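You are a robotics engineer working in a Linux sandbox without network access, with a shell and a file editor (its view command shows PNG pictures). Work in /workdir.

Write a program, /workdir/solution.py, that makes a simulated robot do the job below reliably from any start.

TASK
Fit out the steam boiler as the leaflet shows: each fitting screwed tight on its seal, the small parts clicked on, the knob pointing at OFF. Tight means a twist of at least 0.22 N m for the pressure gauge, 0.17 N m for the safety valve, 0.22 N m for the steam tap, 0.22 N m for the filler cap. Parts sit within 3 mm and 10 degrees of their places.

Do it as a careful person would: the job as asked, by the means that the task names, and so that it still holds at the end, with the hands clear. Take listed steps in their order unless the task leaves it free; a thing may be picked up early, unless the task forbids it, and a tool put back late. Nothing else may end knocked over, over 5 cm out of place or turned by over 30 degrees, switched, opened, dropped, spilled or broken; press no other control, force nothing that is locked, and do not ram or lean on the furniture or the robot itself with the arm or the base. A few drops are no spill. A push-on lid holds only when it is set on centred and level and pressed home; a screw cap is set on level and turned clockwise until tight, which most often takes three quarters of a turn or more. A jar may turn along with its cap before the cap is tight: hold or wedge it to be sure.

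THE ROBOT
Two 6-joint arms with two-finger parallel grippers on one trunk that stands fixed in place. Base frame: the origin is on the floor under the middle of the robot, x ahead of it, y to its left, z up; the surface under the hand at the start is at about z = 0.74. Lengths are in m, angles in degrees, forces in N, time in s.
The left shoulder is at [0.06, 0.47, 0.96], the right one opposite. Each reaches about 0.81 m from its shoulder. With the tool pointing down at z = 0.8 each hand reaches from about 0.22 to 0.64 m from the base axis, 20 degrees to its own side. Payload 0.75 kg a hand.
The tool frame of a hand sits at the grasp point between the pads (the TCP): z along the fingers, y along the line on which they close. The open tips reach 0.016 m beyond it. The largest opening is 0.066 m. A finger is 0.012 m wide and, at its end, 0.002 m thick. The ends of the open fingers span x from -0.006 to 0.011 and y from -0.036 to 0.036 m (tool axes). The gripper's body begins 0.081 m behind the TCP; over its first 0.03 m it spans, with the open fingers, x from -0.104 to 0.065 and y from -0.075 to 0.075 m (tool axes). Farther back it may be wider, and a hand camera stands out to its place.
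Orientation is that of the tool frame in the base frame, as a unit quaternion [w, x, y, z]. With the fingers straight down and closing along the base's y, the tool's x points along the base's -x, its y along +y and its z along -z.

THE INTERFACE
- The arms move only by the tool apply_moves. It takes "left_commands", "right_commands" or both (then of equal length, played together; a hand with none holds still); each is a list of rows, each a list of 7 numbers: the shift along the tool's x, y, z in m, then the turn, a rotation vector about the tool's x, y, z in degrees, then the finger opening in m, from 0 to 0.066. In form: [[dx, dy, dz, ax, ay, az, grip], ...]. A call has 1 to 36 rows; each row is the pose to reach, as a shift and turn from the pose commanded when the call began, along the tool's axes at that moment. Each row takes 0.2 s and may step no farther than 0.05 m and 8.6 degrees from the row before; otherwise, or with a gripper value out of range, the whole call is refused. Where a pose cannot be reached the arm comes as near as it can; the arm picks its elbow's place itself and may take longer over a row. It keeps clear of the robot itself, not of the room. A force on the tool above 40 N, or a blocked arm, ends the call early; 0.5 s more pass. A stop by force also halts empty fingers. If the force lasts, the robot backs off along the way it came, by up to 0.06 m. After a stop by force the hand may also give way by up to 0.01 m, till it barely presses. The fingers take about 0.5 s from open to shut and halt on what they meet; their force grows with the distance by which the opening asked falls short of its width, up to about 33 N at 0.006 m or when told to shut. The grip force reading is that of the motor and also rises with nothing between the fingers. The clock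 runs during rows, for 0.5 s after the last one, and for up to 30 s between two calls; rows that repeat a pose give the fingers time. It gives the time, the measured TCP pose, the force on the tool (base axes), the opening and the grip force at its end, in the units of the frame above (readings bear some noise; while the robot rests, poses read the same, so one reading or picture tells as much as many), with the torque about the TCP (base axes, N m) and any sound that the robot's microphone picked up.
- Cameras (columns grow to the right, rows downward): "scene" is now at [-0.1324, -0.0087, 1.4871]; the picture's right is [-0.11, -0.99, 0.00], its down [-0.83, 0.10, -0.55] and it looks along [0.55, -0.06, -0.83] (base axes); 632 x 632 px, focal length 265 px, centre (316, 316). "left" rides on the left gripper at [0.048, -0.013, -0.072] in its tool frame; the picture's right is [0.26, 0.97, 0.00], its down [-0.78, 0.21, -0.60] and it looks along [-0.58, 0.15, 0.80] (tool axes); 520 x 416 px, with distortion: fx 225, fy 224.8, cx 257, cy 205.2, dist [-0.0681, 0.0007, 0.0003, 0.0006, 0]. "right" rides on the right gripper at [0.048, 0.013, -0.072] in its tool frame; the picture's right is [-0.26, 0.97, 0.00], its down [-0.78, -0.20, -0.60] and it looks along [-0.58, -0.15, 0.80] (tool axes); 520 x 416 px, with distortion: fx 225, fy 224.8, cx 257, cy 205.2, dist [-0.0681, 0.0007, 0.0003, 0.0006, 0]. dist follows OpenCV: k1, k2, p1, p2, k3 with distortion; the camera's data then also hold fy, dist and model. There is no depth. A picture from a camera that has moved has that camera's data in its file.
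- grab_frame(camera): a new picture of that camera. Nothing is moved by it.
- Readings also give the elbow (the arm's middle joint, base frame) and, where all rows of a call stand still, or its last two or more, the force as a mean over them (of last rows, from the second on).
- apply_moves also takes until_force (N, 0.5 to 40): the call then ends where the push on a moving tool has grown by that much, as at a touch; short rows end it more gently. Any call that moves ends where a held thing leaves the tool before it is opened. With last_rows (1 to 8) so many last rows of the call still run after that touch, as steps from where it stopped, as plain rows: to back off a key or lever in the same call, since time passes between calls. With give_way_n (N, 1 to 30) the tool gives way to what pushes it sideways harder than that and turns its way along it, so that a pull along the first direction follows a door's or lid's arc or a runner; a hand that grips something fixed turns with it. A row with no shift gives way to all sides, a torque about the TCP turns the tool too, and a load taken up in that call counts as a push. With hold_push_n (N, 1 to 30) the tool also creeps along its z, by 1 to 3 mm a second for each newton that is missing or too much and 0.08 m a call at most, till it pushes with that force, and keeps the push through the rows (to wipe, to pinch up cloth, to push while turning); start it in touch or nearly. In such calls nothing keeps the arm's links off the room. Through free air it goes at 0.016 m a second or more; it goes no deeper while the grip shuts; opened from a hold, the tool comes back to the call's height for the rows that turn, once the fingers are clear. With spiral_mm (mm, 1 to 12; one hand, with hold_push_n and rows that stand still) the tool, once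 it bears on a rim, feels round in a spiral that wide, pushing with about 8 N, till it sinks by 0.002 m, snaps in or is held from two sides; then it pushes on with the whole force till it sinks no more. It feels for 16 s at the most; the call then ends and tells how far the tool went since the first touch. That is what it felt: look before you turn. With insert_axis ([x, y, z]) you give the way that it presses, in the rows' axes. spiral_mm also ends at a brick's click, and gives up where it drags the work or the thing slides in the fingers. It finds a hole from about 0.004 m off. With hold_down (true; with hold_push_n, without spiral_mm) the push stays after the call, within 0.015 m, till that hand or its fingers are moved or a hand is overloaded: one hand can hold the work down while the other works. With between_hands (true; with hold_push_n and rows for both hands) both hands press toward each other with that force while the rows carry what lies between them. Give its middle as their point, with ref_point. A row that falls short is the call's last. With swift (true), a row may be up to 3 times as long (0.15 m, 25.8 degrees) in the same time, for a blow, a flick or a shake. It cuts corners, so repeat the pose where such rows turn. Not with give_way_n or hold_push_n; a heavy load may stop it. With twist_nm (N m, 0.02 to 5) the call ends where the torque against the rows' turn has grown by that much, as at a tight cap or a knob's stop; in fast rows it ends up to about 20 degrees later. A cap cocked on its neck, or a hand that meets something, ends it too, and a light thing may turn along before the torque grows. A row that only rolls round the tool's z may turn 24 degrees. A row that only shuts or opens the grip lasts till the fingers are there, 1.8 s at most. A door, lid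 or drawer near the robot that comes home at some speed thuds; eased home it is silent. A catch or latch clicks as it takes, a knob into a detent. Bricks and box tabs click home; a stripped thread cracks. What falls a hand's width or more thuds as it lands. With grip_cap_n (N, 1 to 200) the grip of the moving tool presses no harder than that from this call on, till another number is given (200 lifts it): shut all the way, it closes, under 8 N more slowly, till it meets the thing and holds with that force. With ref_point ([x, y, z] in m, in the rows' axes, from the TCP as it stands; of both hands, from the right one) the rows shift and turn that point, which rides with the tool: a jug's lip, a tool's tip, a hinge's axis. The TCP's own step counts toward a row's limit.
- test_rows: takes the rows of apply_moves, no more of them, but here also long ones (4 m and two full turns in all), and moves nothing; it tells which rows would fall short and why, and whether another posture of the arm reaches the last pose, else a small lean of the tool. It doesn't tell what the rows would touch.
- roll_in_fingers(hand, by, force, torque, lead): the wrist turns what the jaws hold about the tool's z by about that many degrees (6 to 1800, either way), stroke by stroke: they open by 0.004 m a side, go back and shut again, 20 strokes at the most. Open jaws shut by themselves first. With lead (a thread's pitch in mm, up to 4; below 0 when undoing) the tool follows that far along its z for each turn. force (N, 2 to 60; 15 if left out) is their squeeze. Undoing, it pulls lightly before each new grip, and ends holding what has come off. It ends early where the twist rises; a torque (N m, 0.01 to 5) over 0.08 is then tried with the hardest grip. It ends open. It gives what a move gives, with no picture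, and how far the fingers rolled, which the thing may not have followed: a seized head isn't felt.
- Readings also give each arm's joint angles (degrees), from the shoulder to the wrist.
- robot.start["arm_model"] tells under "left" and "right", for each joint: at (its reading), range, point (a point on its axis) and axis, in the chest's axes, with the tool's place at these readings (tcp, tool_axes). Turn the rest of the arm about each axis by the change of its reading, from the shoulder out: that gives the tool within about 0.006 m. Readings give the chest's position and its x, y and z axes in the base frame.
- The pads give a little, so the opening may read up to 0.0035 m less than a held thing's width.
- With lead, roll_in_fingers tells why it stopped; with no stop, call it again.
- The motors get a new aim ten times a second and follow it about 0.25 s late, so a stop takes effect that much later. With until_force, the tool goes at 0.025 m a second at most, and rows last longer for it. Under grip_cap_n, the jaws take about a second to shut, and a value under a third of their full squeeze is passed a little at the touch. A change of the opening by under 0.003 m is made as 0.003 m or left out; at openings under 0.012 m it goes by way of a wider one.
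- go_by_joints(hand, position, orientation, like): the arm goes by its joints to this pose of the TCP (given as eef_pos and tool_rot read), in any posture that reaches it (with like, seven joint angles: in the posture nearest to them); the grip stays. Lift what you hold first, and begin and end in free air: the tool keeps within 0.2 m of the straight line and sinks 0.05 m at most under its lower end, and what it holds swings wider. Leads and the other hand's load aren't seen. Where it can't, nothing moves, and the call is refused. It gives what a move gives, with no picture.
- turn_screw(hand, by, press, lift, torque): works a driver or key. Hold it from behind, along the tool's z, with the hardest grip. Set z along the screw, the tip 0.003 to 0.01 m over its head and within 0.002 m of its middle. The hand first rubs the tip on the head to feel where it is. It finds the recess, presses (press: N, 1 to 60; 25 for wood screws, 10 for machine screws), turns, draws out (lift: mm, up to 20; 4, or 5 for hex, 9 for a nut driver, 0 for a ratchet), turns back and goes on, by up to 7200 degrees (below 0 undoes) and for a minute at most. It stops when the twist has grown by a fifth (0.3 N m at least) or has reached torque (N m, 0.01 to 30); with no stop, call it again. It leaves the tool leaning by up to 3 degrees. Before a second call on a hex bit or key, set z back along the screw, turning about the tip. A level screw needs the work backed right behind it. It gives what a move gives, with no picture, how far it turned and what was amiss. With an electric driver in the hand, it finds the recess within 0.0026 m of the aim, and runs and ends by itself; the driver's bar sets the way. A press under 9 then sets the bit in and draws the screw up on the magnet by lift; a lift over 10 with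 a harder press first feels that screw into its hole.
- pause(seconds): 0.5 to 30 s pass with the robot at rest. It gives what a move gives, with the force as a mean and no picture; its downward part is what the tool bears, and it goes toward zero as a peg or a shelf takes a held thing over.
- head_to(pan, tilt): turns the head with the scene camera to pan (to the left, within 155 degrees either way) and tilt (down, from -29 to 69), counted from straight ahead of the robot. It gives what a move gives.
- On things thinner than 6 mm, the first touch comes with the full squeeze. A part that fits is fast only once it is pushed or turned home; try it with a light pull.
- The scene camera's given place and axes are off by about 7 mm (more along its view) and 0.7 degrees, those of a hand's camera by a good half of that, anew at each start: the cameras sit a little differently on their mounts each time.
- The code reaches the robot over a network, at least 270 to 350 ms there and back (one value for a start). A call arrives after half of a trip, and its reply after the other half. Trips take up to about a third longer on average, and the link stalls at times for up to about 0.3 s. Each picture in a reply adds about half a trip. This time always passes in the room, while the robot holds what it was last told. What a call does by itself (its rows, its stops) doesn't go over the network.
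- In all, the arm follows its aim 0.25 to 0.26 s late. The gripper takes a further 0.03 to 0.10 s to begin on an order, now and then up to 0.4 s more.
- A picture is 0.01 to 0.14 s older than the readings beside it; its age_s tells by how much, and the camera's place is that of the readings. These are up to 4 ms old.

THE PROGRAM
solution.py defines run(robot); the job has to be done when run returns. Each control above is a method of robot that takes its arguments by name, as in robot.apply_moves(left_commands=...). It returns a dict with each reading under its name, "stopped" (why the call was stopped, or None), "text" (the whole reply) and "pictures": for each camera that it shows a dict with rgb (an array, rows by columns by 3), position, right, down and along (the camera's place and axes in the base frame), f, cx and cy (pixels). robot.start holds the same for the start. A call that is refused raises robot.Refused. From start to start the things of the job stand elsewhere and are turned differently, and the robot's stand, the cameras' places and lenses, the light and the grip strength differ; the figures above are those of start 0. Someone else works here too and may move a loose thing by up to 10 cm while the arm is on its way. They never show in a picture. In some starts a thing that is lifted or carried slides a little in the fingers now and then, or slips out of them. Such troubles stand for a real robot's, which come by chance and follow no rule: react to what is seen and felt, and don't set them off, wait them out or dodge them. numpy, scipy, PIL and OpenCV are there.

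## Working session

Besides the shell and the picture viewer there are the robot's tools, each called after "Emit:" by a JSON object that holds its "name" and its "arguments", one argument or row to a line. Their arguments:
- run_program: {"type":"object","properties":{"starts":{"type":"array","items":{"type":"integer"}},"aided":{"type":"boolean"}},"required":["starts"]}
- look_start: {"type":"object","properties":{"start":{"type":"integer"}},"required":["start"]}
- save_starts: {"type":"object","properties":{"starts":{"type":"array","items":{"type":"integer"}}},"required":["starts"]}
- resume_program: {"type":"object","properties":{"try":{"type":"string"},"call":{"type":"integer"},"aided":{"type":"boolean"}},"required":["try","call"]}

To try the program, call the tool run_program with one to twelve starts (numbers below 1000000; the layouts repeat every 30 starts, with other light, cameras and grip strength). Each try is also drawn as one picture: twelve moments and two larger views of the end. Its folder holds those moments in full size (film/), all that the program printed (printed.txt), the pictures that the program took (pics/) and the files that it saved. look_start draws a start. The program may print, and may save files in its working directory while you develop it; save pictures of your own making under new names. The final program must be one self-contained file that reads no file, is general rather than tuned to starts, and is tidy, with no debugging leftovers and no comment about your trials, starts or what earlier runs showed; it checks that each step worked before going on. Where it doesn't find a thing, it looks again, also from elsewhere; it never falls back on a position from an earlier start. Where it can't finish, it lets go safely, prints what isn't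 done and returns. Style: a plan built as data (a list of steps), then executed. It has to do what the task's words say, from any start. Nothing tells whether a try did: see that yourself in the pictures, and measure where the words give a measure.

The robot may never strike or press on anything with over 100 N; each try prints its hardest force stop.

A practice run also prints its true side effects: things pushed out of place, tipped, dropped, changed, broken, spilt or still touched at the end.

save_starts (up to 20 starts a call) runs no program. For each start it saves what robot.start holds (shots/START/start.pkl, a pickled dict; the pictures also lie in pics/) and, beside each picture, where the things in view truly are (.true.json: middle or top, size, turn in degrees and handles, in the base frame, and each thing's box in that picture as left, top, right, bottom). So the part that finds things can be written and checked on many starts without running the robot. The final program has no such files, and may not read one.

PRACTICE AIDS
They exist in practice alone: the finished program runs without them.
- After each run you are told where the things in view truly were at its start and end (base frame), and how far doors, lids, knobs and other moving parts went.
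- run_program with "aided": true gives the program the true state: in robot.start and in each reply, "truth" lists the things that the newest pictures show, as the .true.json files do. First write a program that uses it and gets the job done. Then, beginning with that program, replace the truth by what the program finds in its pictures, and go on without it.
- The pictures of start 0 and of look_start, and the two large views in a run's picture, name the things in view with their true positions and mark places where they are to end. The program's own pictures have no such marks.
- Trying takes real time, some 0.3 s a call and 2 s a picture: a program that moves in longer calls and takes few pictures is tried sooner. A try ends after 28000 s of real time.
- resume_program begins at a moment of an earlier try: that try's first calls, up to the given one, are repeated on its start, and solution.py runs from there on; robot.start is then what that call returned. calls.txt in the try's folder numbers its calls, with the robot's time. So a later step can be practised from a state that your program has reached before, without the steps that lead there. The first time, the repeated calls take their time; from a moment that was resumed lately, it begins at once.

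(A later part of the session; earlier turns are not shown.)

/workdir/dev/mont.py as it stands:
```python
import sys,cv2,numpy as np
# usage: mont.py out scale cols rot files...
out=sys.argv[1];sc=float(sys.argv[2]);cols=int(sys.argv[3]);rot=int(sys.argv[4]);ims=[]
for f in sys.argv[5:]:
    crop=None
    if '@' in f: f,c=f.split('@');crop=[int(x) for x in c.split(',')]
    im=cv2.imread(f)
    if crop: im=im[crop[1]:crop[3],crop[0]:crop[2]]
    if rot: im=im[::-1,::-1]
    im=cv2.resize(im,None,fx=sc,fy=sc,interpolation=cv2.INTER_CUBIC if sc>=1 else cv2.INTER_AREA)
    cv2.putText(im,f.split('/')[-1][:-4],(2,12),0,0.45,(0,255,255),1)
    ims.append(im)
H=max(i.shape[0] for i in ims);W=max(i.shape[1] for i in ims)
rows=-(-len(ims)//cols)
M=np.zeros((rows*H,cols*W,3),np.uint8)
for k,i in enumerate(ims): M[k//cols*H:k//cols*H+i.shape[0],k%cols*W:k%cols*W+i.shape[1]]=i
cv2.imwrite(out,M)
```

Emit:
{"name": "resume_program", "arguments": {
  "try": "044_start0",
  "call": 83,
  "aided": true
}}

```text
start 0: the program ran to its end; ended at 308 s after 66 calls; force stops 1, the hardest at 40 N; side effects: boiler green lens is still touched; picture: runs/045_start0/film.png
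truly, at the start (base frame, m): blue seal middle [0.454, 0.379, 0.764], turned -118.0 degrees; red seal middle [0.421, 0.317, 0.764], turned -118.0 degrees; green seal middle [0.52, 0.344, 0.764], turned -118.0 degrees; black seal middle [0.487, 0.282, 0.764], turned -118.0 degrees; strainer middle [0.291, 0.23, 0.759], turned 105.0 degrees; pressure gauge middle [0.568, -0.437, 0.762], turned 49.0 degrees; safety valve middle [0.642, -0.297, 0.753], turned 118.0 degrees; steam tap middle [0.306, -0.402, 0.751], turned 27.0 degrees; filler cap middle [0.57, -0.311, 0.773], turned 96.0 degrees; red handwheel middle [0.374, -0.261, 0.748], turned -95.0 degrees; green lamp lens middle [0.317, -0.006, 0.748], turned -40.0 degrees; heat knob middle [0.69, -0.181, 0.75], turned -176.0 degrees; blue outlet stopper middle [0.388, -0.465, 0.75], turned -123.0 degrees; stopper stand middle [0.305, -0.205, 0.75], turned -90.0 degrees; seal board middle [0.473, 0.329, 0.754], turned -118.0 degrees
truly, at the end (base frame, m): blue seal middle [0.454, 0.379, 0.764], turned -118.0 degrees; red seal middle [0.421, 0.317, 0.764], turned -118.0 degrees; green seal middle [0.52, 0.344, 0.764], turned -118.0 degrees; black seal middle [0.487, 0.282, 0.764], turned -118.0 degrees; strainer middle [0.291, 0.23, 0.759], turned 105.0 degrees; pressure gauge middle [0.568, -0.437, 0.762], turned 49.0 degrees; safety valve middle [0.642, -0.297, 0.753], turned 118.0 degrees; steam tap middle [0.306, -0.402, 0.751], turned 27.0 degrees; filler cap middle [0.57, -0.311, 0.773], turned 96.0 degrees; red handwheel middle [0.374, -0.261, 0.748], turned -95.0 degrees; green lamp lens middle [0.37, 0.043, 0.873], turned -37.0 degrees; heat knob middle [0.69, -0.181, 0.75], turned -176.0 degrees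; blue outlet stopper middle [0.388, -0.465, 0.75], turned -123.0 degrees; stopper stand middle [0.305, -0.205, 0.75], turned -90.0 degrees; seal board middle [0.473, 0.329, 0.754], turned -118.0 degrees; fitting board middle [0.5, -0.305, 0.75], turned -90.0 degrees
9, -0.0087]', 'stopped in row 5 (left hand): it sank and bears again, or is held from two sides; the commanded pose is now the measured one']
   rel [ 2.7 -0.1 -0.9] axis [-0.5 -0.2] tool [381.6  35.  855.8] green lens [0.383, 0.035, 0.851] yaw -41.0 tilt 2
  raw {} t213 [380.9  38.2 887.7] w 17.8 [-1.  1. -8.] []
green lens [0.382, 0.039, 0.882] yaw -40.0 tilt 3 0.0178
   rel [1.4 0.4 7.3] axis [ 0.1 -0.5] tool [381.7  35.2 862.8] green lens [0.383, 0.036, 0.858] yaw -40.0 tilt 2
!! 114 stopped in row 5 (left hand): the force on the tool passed its limit at 40 N (the readings
  raw {'hold_push_n': 15, 'spiral_mm': 4, 'insert_axis': [0.17, 0.02, 0.99]} t235 [382.7  34.5 855.6] w 17.8 [-1.  1.  3.] ['the left tool went since the first touch: [0.0001, -0.0001, -0.0001]', 'stops so far: 1, the hardest at 40 N', 'stopped in row 5 (left hand): the force on the tool passed its limit at 40 N (the readings are from after the stop); the commanded pose is now the measured one']
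   rel [ 2.1 -0.2  0.2] axis [ 0.4 -0.8] tool [382.7  34.5 855.6] green lens [0.384, 0.035, 0.851] yaw -41.0 tilt 2
  raw {} t237 [381.7  37.8 888.2] w 17.8 [-1.  1. -9.] ['stops so far: 1, the hardest at 40 N']
green lens [0.382, 0.038, 0.883] yaw -40.0 tilt 3 0.0178
   rel [ 1.8 -2.7  8.7] axis [-0.3 -0. ] tool [381.7  32.3 864.3] green lens [0.383, 0.033, 0.859] yaw -39.0 tilt 2
  raw {'hold_push_n': 15, 'spiral_mm': 4, 'insert_axis': [0.19, 0.02, 0.98]} t274 [380.6  35.3 856.1] w 17.8 [ 10. -11.  18.] ['the left tool went since the first touch: [-0.0011, 0.0032, -0.0074]', 'stops so far: 1, the hardest at 40 N']
   rel [1.9 0.1 2.6] axis [-1.9  0.9] tool [380.6  35.3 856.1] green lens [0.381, 0.036, 0.854] yaw -38.0 tilt 13
  raw {} t276 [371.1  43.  866.5] w 17.8 [-1.  0. -9.] ['stops so far: 1, the hardest at 40 N']
green lens [0.371, 0.044, 0.864] yaw -39.0 tilt 10 0.0178
   rel [-1.8  1.3 10.2] axis [-0.1 -0.3] tool [377.9  35.6 864.6] green lens [0.378, 0.036, 0.862] yaw -38.0 tilt 9
  raw {'hold_push_n': 15, 'spiral_mm': 4, 'insert_axis': [0.14, 0.03, 0.99]} t306 [378.2  34.7 855.9] w 17.8 [ 12. -16.  13.] ['the left tool went since the first touch: [0.0005, -0.0006, -0.0025]', 'stops so far: 1, the hardest at 40 N']
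   rel [-1.7  0.   2.4] axis [-1.   0.5] tool [378.2  34.7 855.9] green lens [0.377, 0.035, 0.855] yaw -37.0 tilt 23
  raw {} t308 [371.8  42.6 873.1] w 17.8 [-2.  2. -9.] ['stops so far: 1, the hardest at 40 N']
green lens [0.37, 0.043, 0.873] yaw -37.0 tilt 21 0.0178
```

```bash
cd /workdir/dev && head -8 ../runs/045_start0/printed.txt | cut -c1-400; ls ../runs/045_start0/pics/*left.png | tr '\n' ' ' | sed 's/..\/runs\/045_start0\/pics\///g'; TH="green lamp lens" BASE=83 python3 show.py 045_start0 84 116 | cut -c1-260 | grep -v "^[0-9]* grab" | sed 's/M \[[^]]*\]//'; python3 mont.py /tmp/m.png 1.8 4 1 $(ls ../runs/045_start0/pics/*left.png | sed -n '3,4p;7,8p;11,12p;15,16p' | sed 's/$/@170,90,360,270/')
```

```text
   rel [ 0.1 -0.2  8.6] axis [ 0.3 -0.6] tool [379.7  34.8 866.6] green lens [0.381, 0.035, 0.86] yaw -48.0 tilt 1
!! 98 stopped in row 5 (left hand): it sank and bears again, or is held from two sides; the comm
  raw {'hold_push_n': 15, 'spiral_mm': 4, 'insert_axis': [0.13, 0.02, 0.99]} t210 [381.6  35.  855.8] w 17.8 [-4.  6.  2.] ['the left tool went since the first touch: [0.0007, 0.0019, -0.0087]', 'stopped in row 5 (left hand): it sank and bears again, or is held from two sides; the commanded pose is now the measured one']
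   rel [ 2.7 -0.1 -0.9] axis [-0.5 -0.2] tool [381.6  35.  855.8] green lens [0.383, 0.035, 0.851] yaw -41.0 tilt 2
  raw {} t213 [380.9  38.2 887.7] w 17.8 [-1.  1. -8.] []
green lens [0.382, 0.039, 0.882] yaw -40.0 tilt 3 0.0178
   rel [1.4 0.4 7.3] axis [ 0.1 -0.5] tool [381.7  35.2 862.8] green lens [0.383, 0.036, 0.858] yaw -40.0 tilt 2
!! 114 stopped in row 5 (left hand): the force on the tool passed its limit at 40 N (the readings
108_left.png 111_left.png 113_left.png 123_left.png 126_left.png 130_left.png 132_left.png 141_left.png 144_left.png 148_left.png 150_left.png 163_left.png 166_left.png 170_left.png 172_left.png 177_left.png 180_left.png 84 apply l t180.1 rows 2 last [ 0. -0.  0.  0. -0. -0.  0.] {'grip_cap_n': 200} p [380.2  34.9 871.4] w 18.2 g 29.6 F [-13.  17.  -1.]   |green  [0.379, 0.036, 0.861] yaw -49.0 tilt 1
85 apply l t181.4 rows 2 last [-11.8  -4.9 -50.5   1.3  -1.6   0.2   0. ] {} p [381.8  33.7 898.8] w 18.2 g 29.3 F [-1.  2. -8.]   |green  [0.381, 0.035, 0.889] yaw -48.0 tilt 1
87 apply l t184.9 rows 10 last [ 8.7  5.9 36.6 -1.2  2.   0.3  0. ] {} p [383.7  32.8 890.1] w 18.2 g 29.3 F [ 2. -4.  6.]   |green  [0.383, 0.034, 0.88] yaw -49.0 tilt 1
89 apply l t186.9 rows 3 last [ 3.6  1.6 10.9 -0.1  0.3 -0.5  0. ] {} p [382.4  35.  878. ] w 18.2 g 29.3 F [ 2. -4.  7.]   |green  [0.382, 0.036, 0.868] yaw -49.0 tilt 1
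90 apply l t188.0 rows 1 last [ 0.6 -0.3  3.5  0.  -0.1 -0.   0. ] {} p [382.5  34.7 874.6] w 18.2 g 29.6 F [ 3. -4.  5.]   |green  [0.382, 0.036, 0.865] yaw -49.0 tilt 1
91 apply l t189.1 rows 1 last [ 0.4 -0.2  1.6  0.  -0.1  0.   0. ] {} p [382.4  34.9 872.9] w 18.2 g 29.7 F [ 3. -4.  6.]   |green  [0.382, 0.036, 0.863] yaw -48.0 tilt 1
92 apply l t190.1 rows 1 last [ 0.2 -0.4  0.5  0.  -0.1  0.1  0. ] {} p [382.4  34.9 872.7] w 18.2 g 28.8 F [ 2. -4.  5.]   |green  [0.382, 0.036, 0.863] yaw -48.0 tilt 1
93 apply l t191.2 rows 1 last [ 0.2 -0.4  0.4  0.  -0.1  0.1  0. ] {} p [382.4  34.9 871.2] w 18.2 g 29.2 F [-0.  2.  5.]   |green  [0.382, 0.036, 0.861] yaw -48.0 tilt 1
94 apply l t192.2 rows 1 last [ 0.1 -0.5  0.   0.  -0.1  0.1  0. ] {} p [382.4  35.1 869.8] w 18.2 g 29.6 F [ 5. -5.  5.]   |green  [0.382, 0.036, 0.86] yaw -48.0 tilt 1
95 apply l t193.3 rows 1 last [ 0.1 -0.5  0.   0.   0.   0.   0. ] {} p [381.4  34.5 869.8] w 18.2 g 29.1 F [ 3. -3.  4.]   |green  [0.381, 0.035, 0.86] yaw -48.0 tilt 1
96 apply l t194.4 rows 1 last [-0.4 -0.1  0.1  0.1 -0.   0.   0. ] {} p [381.4  34.4 869.8] w 18.2 g 29.9 F [-2.  2.  4.]   |green  [0.381, 0.035, 0.86] yaw -48.0 tilt 1
98 apply l t210.3 rows 5 last [0. 0. 0. 0. 0. 0. 0.] {'hold_push_n': 15, 'spiral_mm': 4, 'insert_axis': [0.13393063127574317, 0.015251001151095324, 0.9908733486021158]} p [383.5  34.9 858.9] w 17.8 g 28.0 F [-4.  6.  2.]  the left tool wen
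100 apply l t212.6 rows 4 last [ -8.2  -1.  -49.3   0.    0.    0.    0. ] {} p [382.2  37.9 890.6] w 17.8 g 27.7 F [-1.  1. -8.]   |green  [0.382, 0.039, 0.882] yaw -40.0 tilt 3
101 go_by l t213.7 p [382.1  38.  890.6] w 17.8 g 27.3 F [ 4. -6.  0.]   |green  [0.382, 0.039, 0.883] yaw -40.0 tilt 3
102 apply l t214.7 rows 1 last [ -8.9  -6.6 -26.3   3.   -2.3   0.6   0. ] {} p [383.3  34.4 905.5] w 17.8 g 28.0 F [ 3. -5. -5.]   |green  [0.383, 0.035, 0.897] yaw -41.0 tilt 3
104 apply l t218.6 rows 12 last [12.6  8.9 43.5 -2.1  1.1 -0.5  0. ] {} p [384.7  35.9 886.7] w 17.8 g 27.7 F [ 3. -4.  7.]   |green  [0.384, 0.036, 0.879] yaw -41.0 tilt 2
106 apply l t220.7 rows 3 last [ 3.1 -1.2 10.1 -0.4  0.2 -0.3  0. ] {} p [383.4  33.6 876.7] w 17.8 g 27.4 F [ 4. -3.  6.]   |green  [0.383, 0.034, 0.869] yaw -40.0 tilt 2
107 apply l t221.8 rows 1 last [ 0.6  0.9  3.4 -0.   0.1 -0.   0. ] {} p [382.9  33.9 873.4] w 17.8 g 27.9 F [ 3. -3.  6.]   |green  [0.382, 0.034, 0.865] yaw -40.0 tilt 2
108 apply l t222.8 rows 1 last [ 0.1  0.8  2.3 -0.   0.1 -0.   0. ] {} p [382.7  34.5 870.5] w 17.8 g 27.5 F [ 2. -3.  6.]   |green  [0.382, 0.035, 0.862] yaw -40.0 tilt 2
109 apply l t223.9 rows 1 last [-0.4  0.3  0.5 -0.   0.  -0.1  0. ] {} p [382.   35.  868.9] w 17.8 g 27.8 F [ 3. -6.  5.]   |green  [0.382, 0.036, 0.861] yaw -40.0 tilt 2
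110 apply l t225.0 rows 1 last [-1.   0.1  0.2  0.   0.  -0.1  0. ] {} p [382.   35.1 868.1] w 17.8 g 28.0 F [-4.  5.  3.]   |green  [0.381, 0.036, 0.86] yaw -40.0 tilt 2
111 apply l t226.0 rows 1 last [-1.  -0.   0.2  0.  -0.  -0.   0. ] {} p [382.3  35.6 866.5] w 17.8 g 27.6 F [-12.  15.  -1.]   |green  [0.382, 0.036, 0.858] yaw -40.0 tilt 2
112 apply l t227.1 rows 1 last [-0.9 -0.3  0.2  0.1 -0.1 -0.   0. ] {} p [383.5  35.1 865.8] w 17.8 g 27.8 F [-12.  17.  -1.]   |green  [0.383, 0.036, 0.858] yaw -40.0 tilt 2
114 apply l t234.6 rows 5 last [0. 0. 0. 0. 0. 0. 0.] {'hold_push_n': 15, 'spiral_mm': 4, 'insert_axis': [0.16856422351731706, 0.0197478192669472, 0.985492834161773]} p [384.5  34.4 858.7] w 17.8 g 27.4 F [-1.  1.  3.]  the left tool went 
116 apply l t236.9 rows 4 last [ -8.2  -0.8 -49.3   0.    0.    0.    0. ] {} p [383.   37.5 891.1] w 17.8 g 27.2 F [-1.  1. -9.]  stops so far: 1, the hardest at 40 N |green  [0.382, 0.038, 0.883] yaw -40.0 tilt 3
```

View /tmp/m.png

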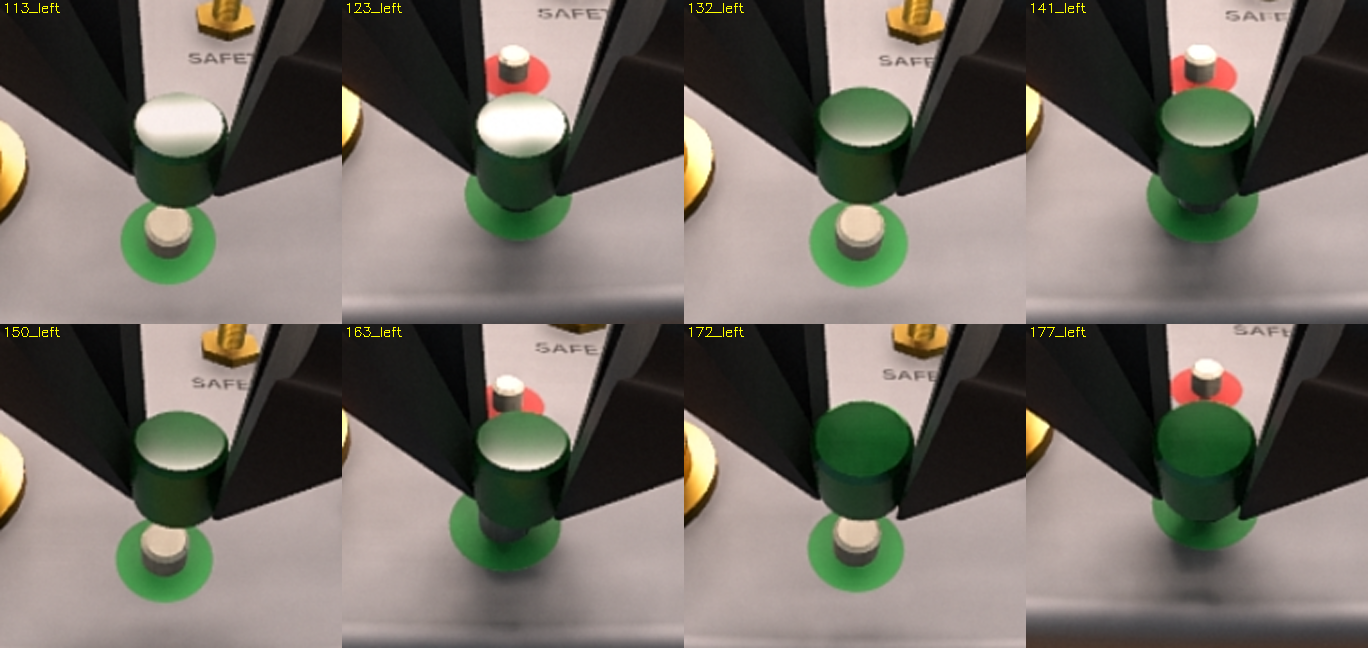

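```bash
cd /workdir; wc -l src/* dev/*.py | tail -50; cat src/a_geometry.py src/b_arm.py
```

```text
    64 dev/e4.py
    17 dev/e5.py
    20 dev/e6.py
    19 dev/e7.py
    26 dev/e8.py
    21 dev/e9.py
    21 dev/fake.py
    20 dev/fing.py
    48 dev/fing2.py
    48 dev/hlp.py
    58 dev/kba.py
    35 dev/kin.py
    37 dev/lib.py
    17 dev/mont.py
    35 dev/pm.py
    61 dev/rec.py
    15 dev/show.py
     3 dev/sub.py
     6 dev/sv.py
    24 dev/t1.py
    27 dev/t10.py
    24 dev/t11.py
     7 dev/t12.py
    15 dev/t13.py
    18 dev/t14.py
    21 dev/t15.py
    16 dev/t16.py
    13 dev/t17.py
    25 dev/t18.py
     9 dev/t19.py
    16 dev/t2.py
     8 dev/t20.py
    13 dev/t21.py
    15 dev/t22.py
    12 dev/t23.py
     6 dev/t24.py
     6 dev/t25.py
    22 dev/t26.py
    17 dev/t27.py
    18 dev/t28.py
    15 dev/t3.py
    23 dev/t4.py
    22 dev/t5.py
    21 dev/t6.py
    12 dev/t7.py
    28 dev/t8.py
    19 dev/t9.py
    15 dev/top.py
   114 dev/vis0.py
  3134 total
from functools import cached_property

import cv2
import numpy as np
from scipy.spatial import ConvexHull
from scipy.spatial.transform import Rotation

# ---------------------------------------------------------------------------- rigid geometry
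# Poses are 4x4 matrices, lengths are in metres and angles in degrees.

MM = 0.001
UP = np.array([0.0, 0.0, 1.0])
norm = np.linalg.norm


def unit(v):
    return np.asarray(v, float) / np.maximum(norm(v, axis=-1, keepdims=True), 1e-12)


def ramp(value, low, high):
    return np.clip((value - low) / (high - low), 0, 1)


def turn(vector):
    return Rotation.from_rotvec(np.radians(vector)).as_matrix()


def turn_of(R):
    return Rotation.from_matrix(R).as_rotvec(degrees=True)


def pose(p=(0, 0, 0), R=None):
    T = np.eye(4)
    T[:3, 3] = p
    if R is not None:
        T[:3, :3] = R
    return T


def identities(shape):
    return np.tile(np.eye(4), shape + (1, 1))


def rot(axis, angle):
    """The turn about the axis 'x', 'y' or 'z'; an array of angles gives an array of poses."""
    i, j = {'x': (1, 2), 'y': (2, 0), 'z': (0, 1)}[axis]
    T = identities(np.shape(angle))
    T[..., i, i] = T[..., j, j] = np.cos(np.radians(angle))
    T[..., j, i] = np.sin(np.radians(angle))
    T[..., i, j] = -T[..., j, i]
    return T


def shift(x=0.0, y=0.0, z=0.0):
    T = identities(np.broadcast(x, y, z).shape)
    T[..., 0, 3], T[..., 1, 3], T[..., 2, 3] = x, y, z
    return T


def inverse(T):
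    return np.linalg.inv(T)


def apply(T, points):
    points = np.asarray(points, float)
    if points.ndim == 1:
        return T[..., :3, :3] @ points + T[..., :3, 3]
    return points @ np.swapaxes(T[..., :3, :3], -1, -2) + T[..., None, :3, 3]


def nudge(T, x, centre=None):
    """T shifted by x[:3] and turned by x[3:] about a centre, all in the outer frame."""
    x = np.asarray(x, float)
    centre = T[:3, 3] if centre is None else centre
    move = identities(x.shape[:-1])
    move[..., :3, :3] = turn(x[..., 3:6])
    move[..., :3, 3] = centre + x[..., :3] - move[..., :3, :3] @ centre
    return move @ T


def gap(A, B):
    """The nudge that takes pose B to pose A."""
    return np.r_[A[:3, 3] - B[:3, 3], turn_of(A[:3, :3] @ B[:3, :3].T)]


def between(A, B, step=0.006, swing=3.0):
    """Poses along the straight way from A to B, both included."""
    x = gap(B, A)
    count = int(max(norm(x[:3]) / step, norm(x[3:]) / swing)) + 2
    return nudge(A, np.linspace(0, 1, count)[:, None] * x)


def wrap(angle, period=360.0):
    return (angle + period / 2) % period - period / 2


def heading(v):
    return np.degrees(np.arctan2(v[..., 1], v[..., 0]))


def angle_between(a, b):
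    return np.degrees(np.arccos(np.clip((unit(a) * unit(b)).sum(-1), -1, 1)))


# ---------------------------------------------------------------------------- the arms
# Joints: waist, shoulder, elbow, forearm roll, wrist pitch, wrist roll.

SIDES = ('left', 'right')
SIGN = {'left': 1, 'right': -1}
SHOULDER = {side: np.array([0.06, 0.47 * SIGN[side], 0.96]) for side in SIDES}
UPPER_ARM, CRANK, FOREARM, HAND = np.hypot(0.3, 0.06), np.degrees(np.arctan2(0.06, 0.3)), 0.3, 0.2
LOWEST = np.array([-110, -70, 34, -160, 15, -168.0])
HIGHEST = np.array([110, 64, 165, 160, 119, 168.0])
STIFFNESS = np.array([120, 290, 290, 58, 130, 20.0])  # N m per radian
WIDE = 0.066
TIP = np.array([0.0043, 0.0, 0.016])

class Trouble(Exception):
    """A step went otherwise than planned."""


def forward(side, q):
    """The tool pose at joint angles q."""
    q = np.moveaxis(np.asarray(q, float), -1, 0)
    return (shift(*SHOULDER[side]) @ rot('z', q[0]) @ rot('y', q[1]) @ shift(0.06, 0, 0.3) @ rot('y', q[2])
            @ shift(z=FOREARM) @ rot('z', q[3]) @ rot('y', q[4]) @ rot('z', q[5]) @ shift(z=HAND))


def solve(side, T):
    """The joint angles for tool pose T, with the elbow up and the wrist bent down."""
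    wrist = T[..., :3, 3] - HAND * T[..., :3, 2] - SHOULDER[side]
    cosine = ((wrist ** 2).sum(-1) - UPPER_ARM ** 2 - FOREARM ** 2) / (2 * UPPER_ARM * FOREARM)
    bend = np.arccos(np.clip(cosine, -1, 1))
    pitch = np.arctan2(norm(wrist[..., :2], axis=-1), wrist[..., 2]) \
        - np.arctan2(FOREARM * np.sin(bend), UPPER_ARM + FOREARM * np.cos(bend))
    waist, shoulder, elbow = heading(wrist), np.degrees(pitch) - CRANK, np.degrees(bend) + CRANK
    M = rot('y', -shoulder - elbow) @ rot('z', -waist) @ T
    return np.stack([waist, shoulder, elbow, heading(M[..., :2, 2]), angle_between(M[..., :3, 2], UP),
                     heading(M[..., 2, :2] * [-1, 1])], -1)


def slack(q):
    """Degrees left to the nearest working limit of a joint; negative beyond one."""
    return np.minimum(q - LOWEST, HIGHEST - q).min(-1)


def jacobian(side, q, point):
    """How a point on the tool shifts, and the tool turns, for a degree of each joint."""
    T = forward(side, np.vstack([q, q + 0.01 * np.eye(6)])) @ pose(point)
    return np.stack([gap(moved, T[0]) * 100 for moved in T[1:]], 1)


def nominal_mount(side):
    s = SIGN[side]
    axes = np.array([[0.2572 * s, 0.9663, 0], [-0.7755, 0.2064 * s, -0.5966], [-0.5765, 0.1534 * s, 0.8026]])
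    return pose([0.048, -0.013 * s, -0.072], Rotation.from_matrix(axes.T).as_matrix())


def servo_model(q):
    """How far each joint sags from its aim, and how far friction makes it trail."""
    _, shoulder, elbow, roll, pitch, _ = np.moveaxis(np.radians(q), -1, 0)
    sine, cosine = np.sin(shoulder + elbow), np.cos(shoulder + elbow)
    upper, fore, one = 0.06 * np.cos(shoulder) + 0.3 * np.sin(shoulder), 0.3 * sine, np.ones(np.shape(roll))
    hand = HAND * (sine * np.cos(pitch) + cosine * np.sin(pitch) * np.cos(roll))
    sag = [0 * one, 0.03 + 3.83 * upper + 2.31 * fore + 1.71 * hand, -0.35 + 2.43 * fore + 0.19 * hand,
           -2.7 * HAND * sine * np.sin(pitch) * np.sin(roll), 1.2 * hand, 0 * one]
    friction = [0.12 * one, 0.5 + 1.46 * upper + 1.36 * fore + 0.51 * hand, 0.05 + 1.68 * fore - 1.92 * hand,
                0.2 * one, 0.3 * one, 0.25 * one]
    return np.stack(sag, -1), np.stack(friction, -1)


class Arm:
    """One arm: what it was told, what it reads, and where it truly is."""

    def __init__(self, robot, side):
        self.robot, self.side = robot, side
        self.offset = np.zeros(6)
        self.mount, self.stand = nominal_mount(side), np.eye(4)
        self.aim, self.in_step = None, False
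        self.lean = np.zeros(6)
        self.grip = WIDE
        self.held, self.in_hand = None, None
        self.take_reading(robot.start)

    def take_reading(self, reply):
        w, x, y, z = reply[self.side + '_tool_rot']
        read = pose(reply[self.side + '_eef_pos'], Rotation.from_quat([x, y, z, w]).as_matrix())
        self.read = solve(self.side, read)
        self.width = reply[self.side + '_gripper_width']
        self.squeeze = reply[self.side + '_grasp_force']
        self.force = np.array(reply[self.side + '_contact_force'])
        self.reply = reply

    @property
    def q(self):
        return self.read + self.offset

    @property
    def tool(self):
        return self.tool_at(self.q)

    def tool_at(self, q):
        return self.stand @ forward(self.side, q)

    def joints_for(self, T):
        return solve(self.side, inverse(self.stand) @ T)

    def jump(self, q):
        """Goes by the joints through free air, which also makes the commanded pose known."""
        aim = q - self.offset - servo_model(q)[0]
        T = forward(self.side, aim)
        x, y, z, w = Rotation.from_matrix(T[:3, :3]).as_quat()
        like = np.insert(aim * [-SIGN[self.side], 1, 1, -SIGN[self.side], 1, -SIGN[self.side]], 2, 0)
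        self.take_reading(self.robot.go_by_joints(hand=self.side, position=T[:3, 3].tolist(),
                                                  orientation=[w, x, y, z], like=like.tolist()))
        self.aim, self.in_step, self.lean = aim, True, np.zeros(6)

    def command(self, aims, pace=1.0, wait=0, **options):
        """Plays a path of commanded joint angles; pace is the share of the top speed."""
        aims = np.vstack([self.aim, aims])
        T = forward(self.side, aims)
        swing = Rotation.from_matrix(np.swapaxes(T[:-1, :3, :3], 1, 2) @ T[1:, :3, :3]).magnitude()
        lengths = np.maximum.reduce([norm(np.diff(T[:, :3, 3], axis=0), axis=1) / 0.042, np.degrees(swing) / 7.6,
                                     np.abs(np.diff(aims, axis=0)).max(1) / 10]) / pace
        clock = np.r_[0, np.cumsum(lengths + 1e-9)]
        ticks = np.linspace(0, clock[-1], int(clock[-1]) + 2)[1:]
        aims = np.stack([np.interp(ticks, clock, joint) for joint in aims.T], 1)
        aims = np.vstack([aims, np.tile(aims[-1], (wait, 1))])
        while len(aims):
            steps = inverse(forward(self.side, self.aim)) @ forward(self.side, aims[:36])
            turns = turn_of(steps[:, :3, :3])
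            count = 1 + int(np.cumprod(norm(np.diff(turns, axis=0), axis=1) < 8.5).sum())
            rows = np.c_[steps[:, :3, 3], turns, np.full(len(steps), self.grip)][:count]
            lead = self.aim - self.read
            reply = self.robot.apply_moves(**{self.side + '_commands': rows.tolist()}, **options)
            self.take_reading(reply)
            self.aim, aims = aims[count - 1], aims[count:]
            if reply['stopped'] or 'out of reach' in reply['text']:
                self.aim, self.in_step = self.read + (0 if reply['stopped'] else np.clip(lead, -1, 1)), False
                return False
        return True

    def follow(self, path, **options):
        """Leads the joints along a path of true angles, allowing for their sag and friction."""
        path = np.vstack([self.q, path])
        leans = [self.lean]
        for step in np.diff(path, axis=0):
            leans.append(np.clip(leans[-1] + step / 0.2, -1, 1))
        sag, friction = servo_model(path)
        aims = path - self.offset - sag + 0.85 * friction * leans
        aims += (self.aim - aims[0]) * np.exp(-norm(path - path[0], axis=1, keepdims=True) / 40)
        self.lean = leans[-1]
        return self.command(aims[1:], **options)

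    def slide(self, T, **options):
        """Moves the tool along a straight line."""
        path = self.joints_for(between(self.tool, T)[1:])
        if slack(path).min() < -5:
            raise Trouble('the arm cannot reach that far')
        return self.follow(path, **options)

    def nudge(self, x, point, **options):
        """Shifts and turns the commanded pose by x about a point that rides on the tool."""
        aim = self.tool_at(self.aim)
        return self.command(self.joints_for(between(aim, nudge(aim, x, apply(aim, point)))[1:]), **options)

    def yielding(self, point, force):
        """The degrees by which the joints' aims must lead for a point on the tool to push with this force."""
        return np.degrees(np.degrees(jacobian(self.side, self.q, point)[:3]).T @ force / STIFFNESS)

    def home_in(self, T, point, across=0.6 * MM, tries=10):
        """Comes down on T in small steps, which keeps the sticking joints sliding one way, and takes out at
        each step what a point on the tool is off sideways."""
        for _ in range(tries):
            error = gap(T @ pose(point), self.tool @ pose(point))
            if error[2] > -1.0 * MM and norm(error[:2]) < across:
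                return True
            step = error * [0.6, 0.6, 0, 0.4, 0.4, 0.4]
            step[2] = np.clip(0.65 * error[2], -3.5 * MM, 0)
            if not self.nudge(step, point):
                raise Trouble(f'the {self.side} arm was stopped')
        return False
```

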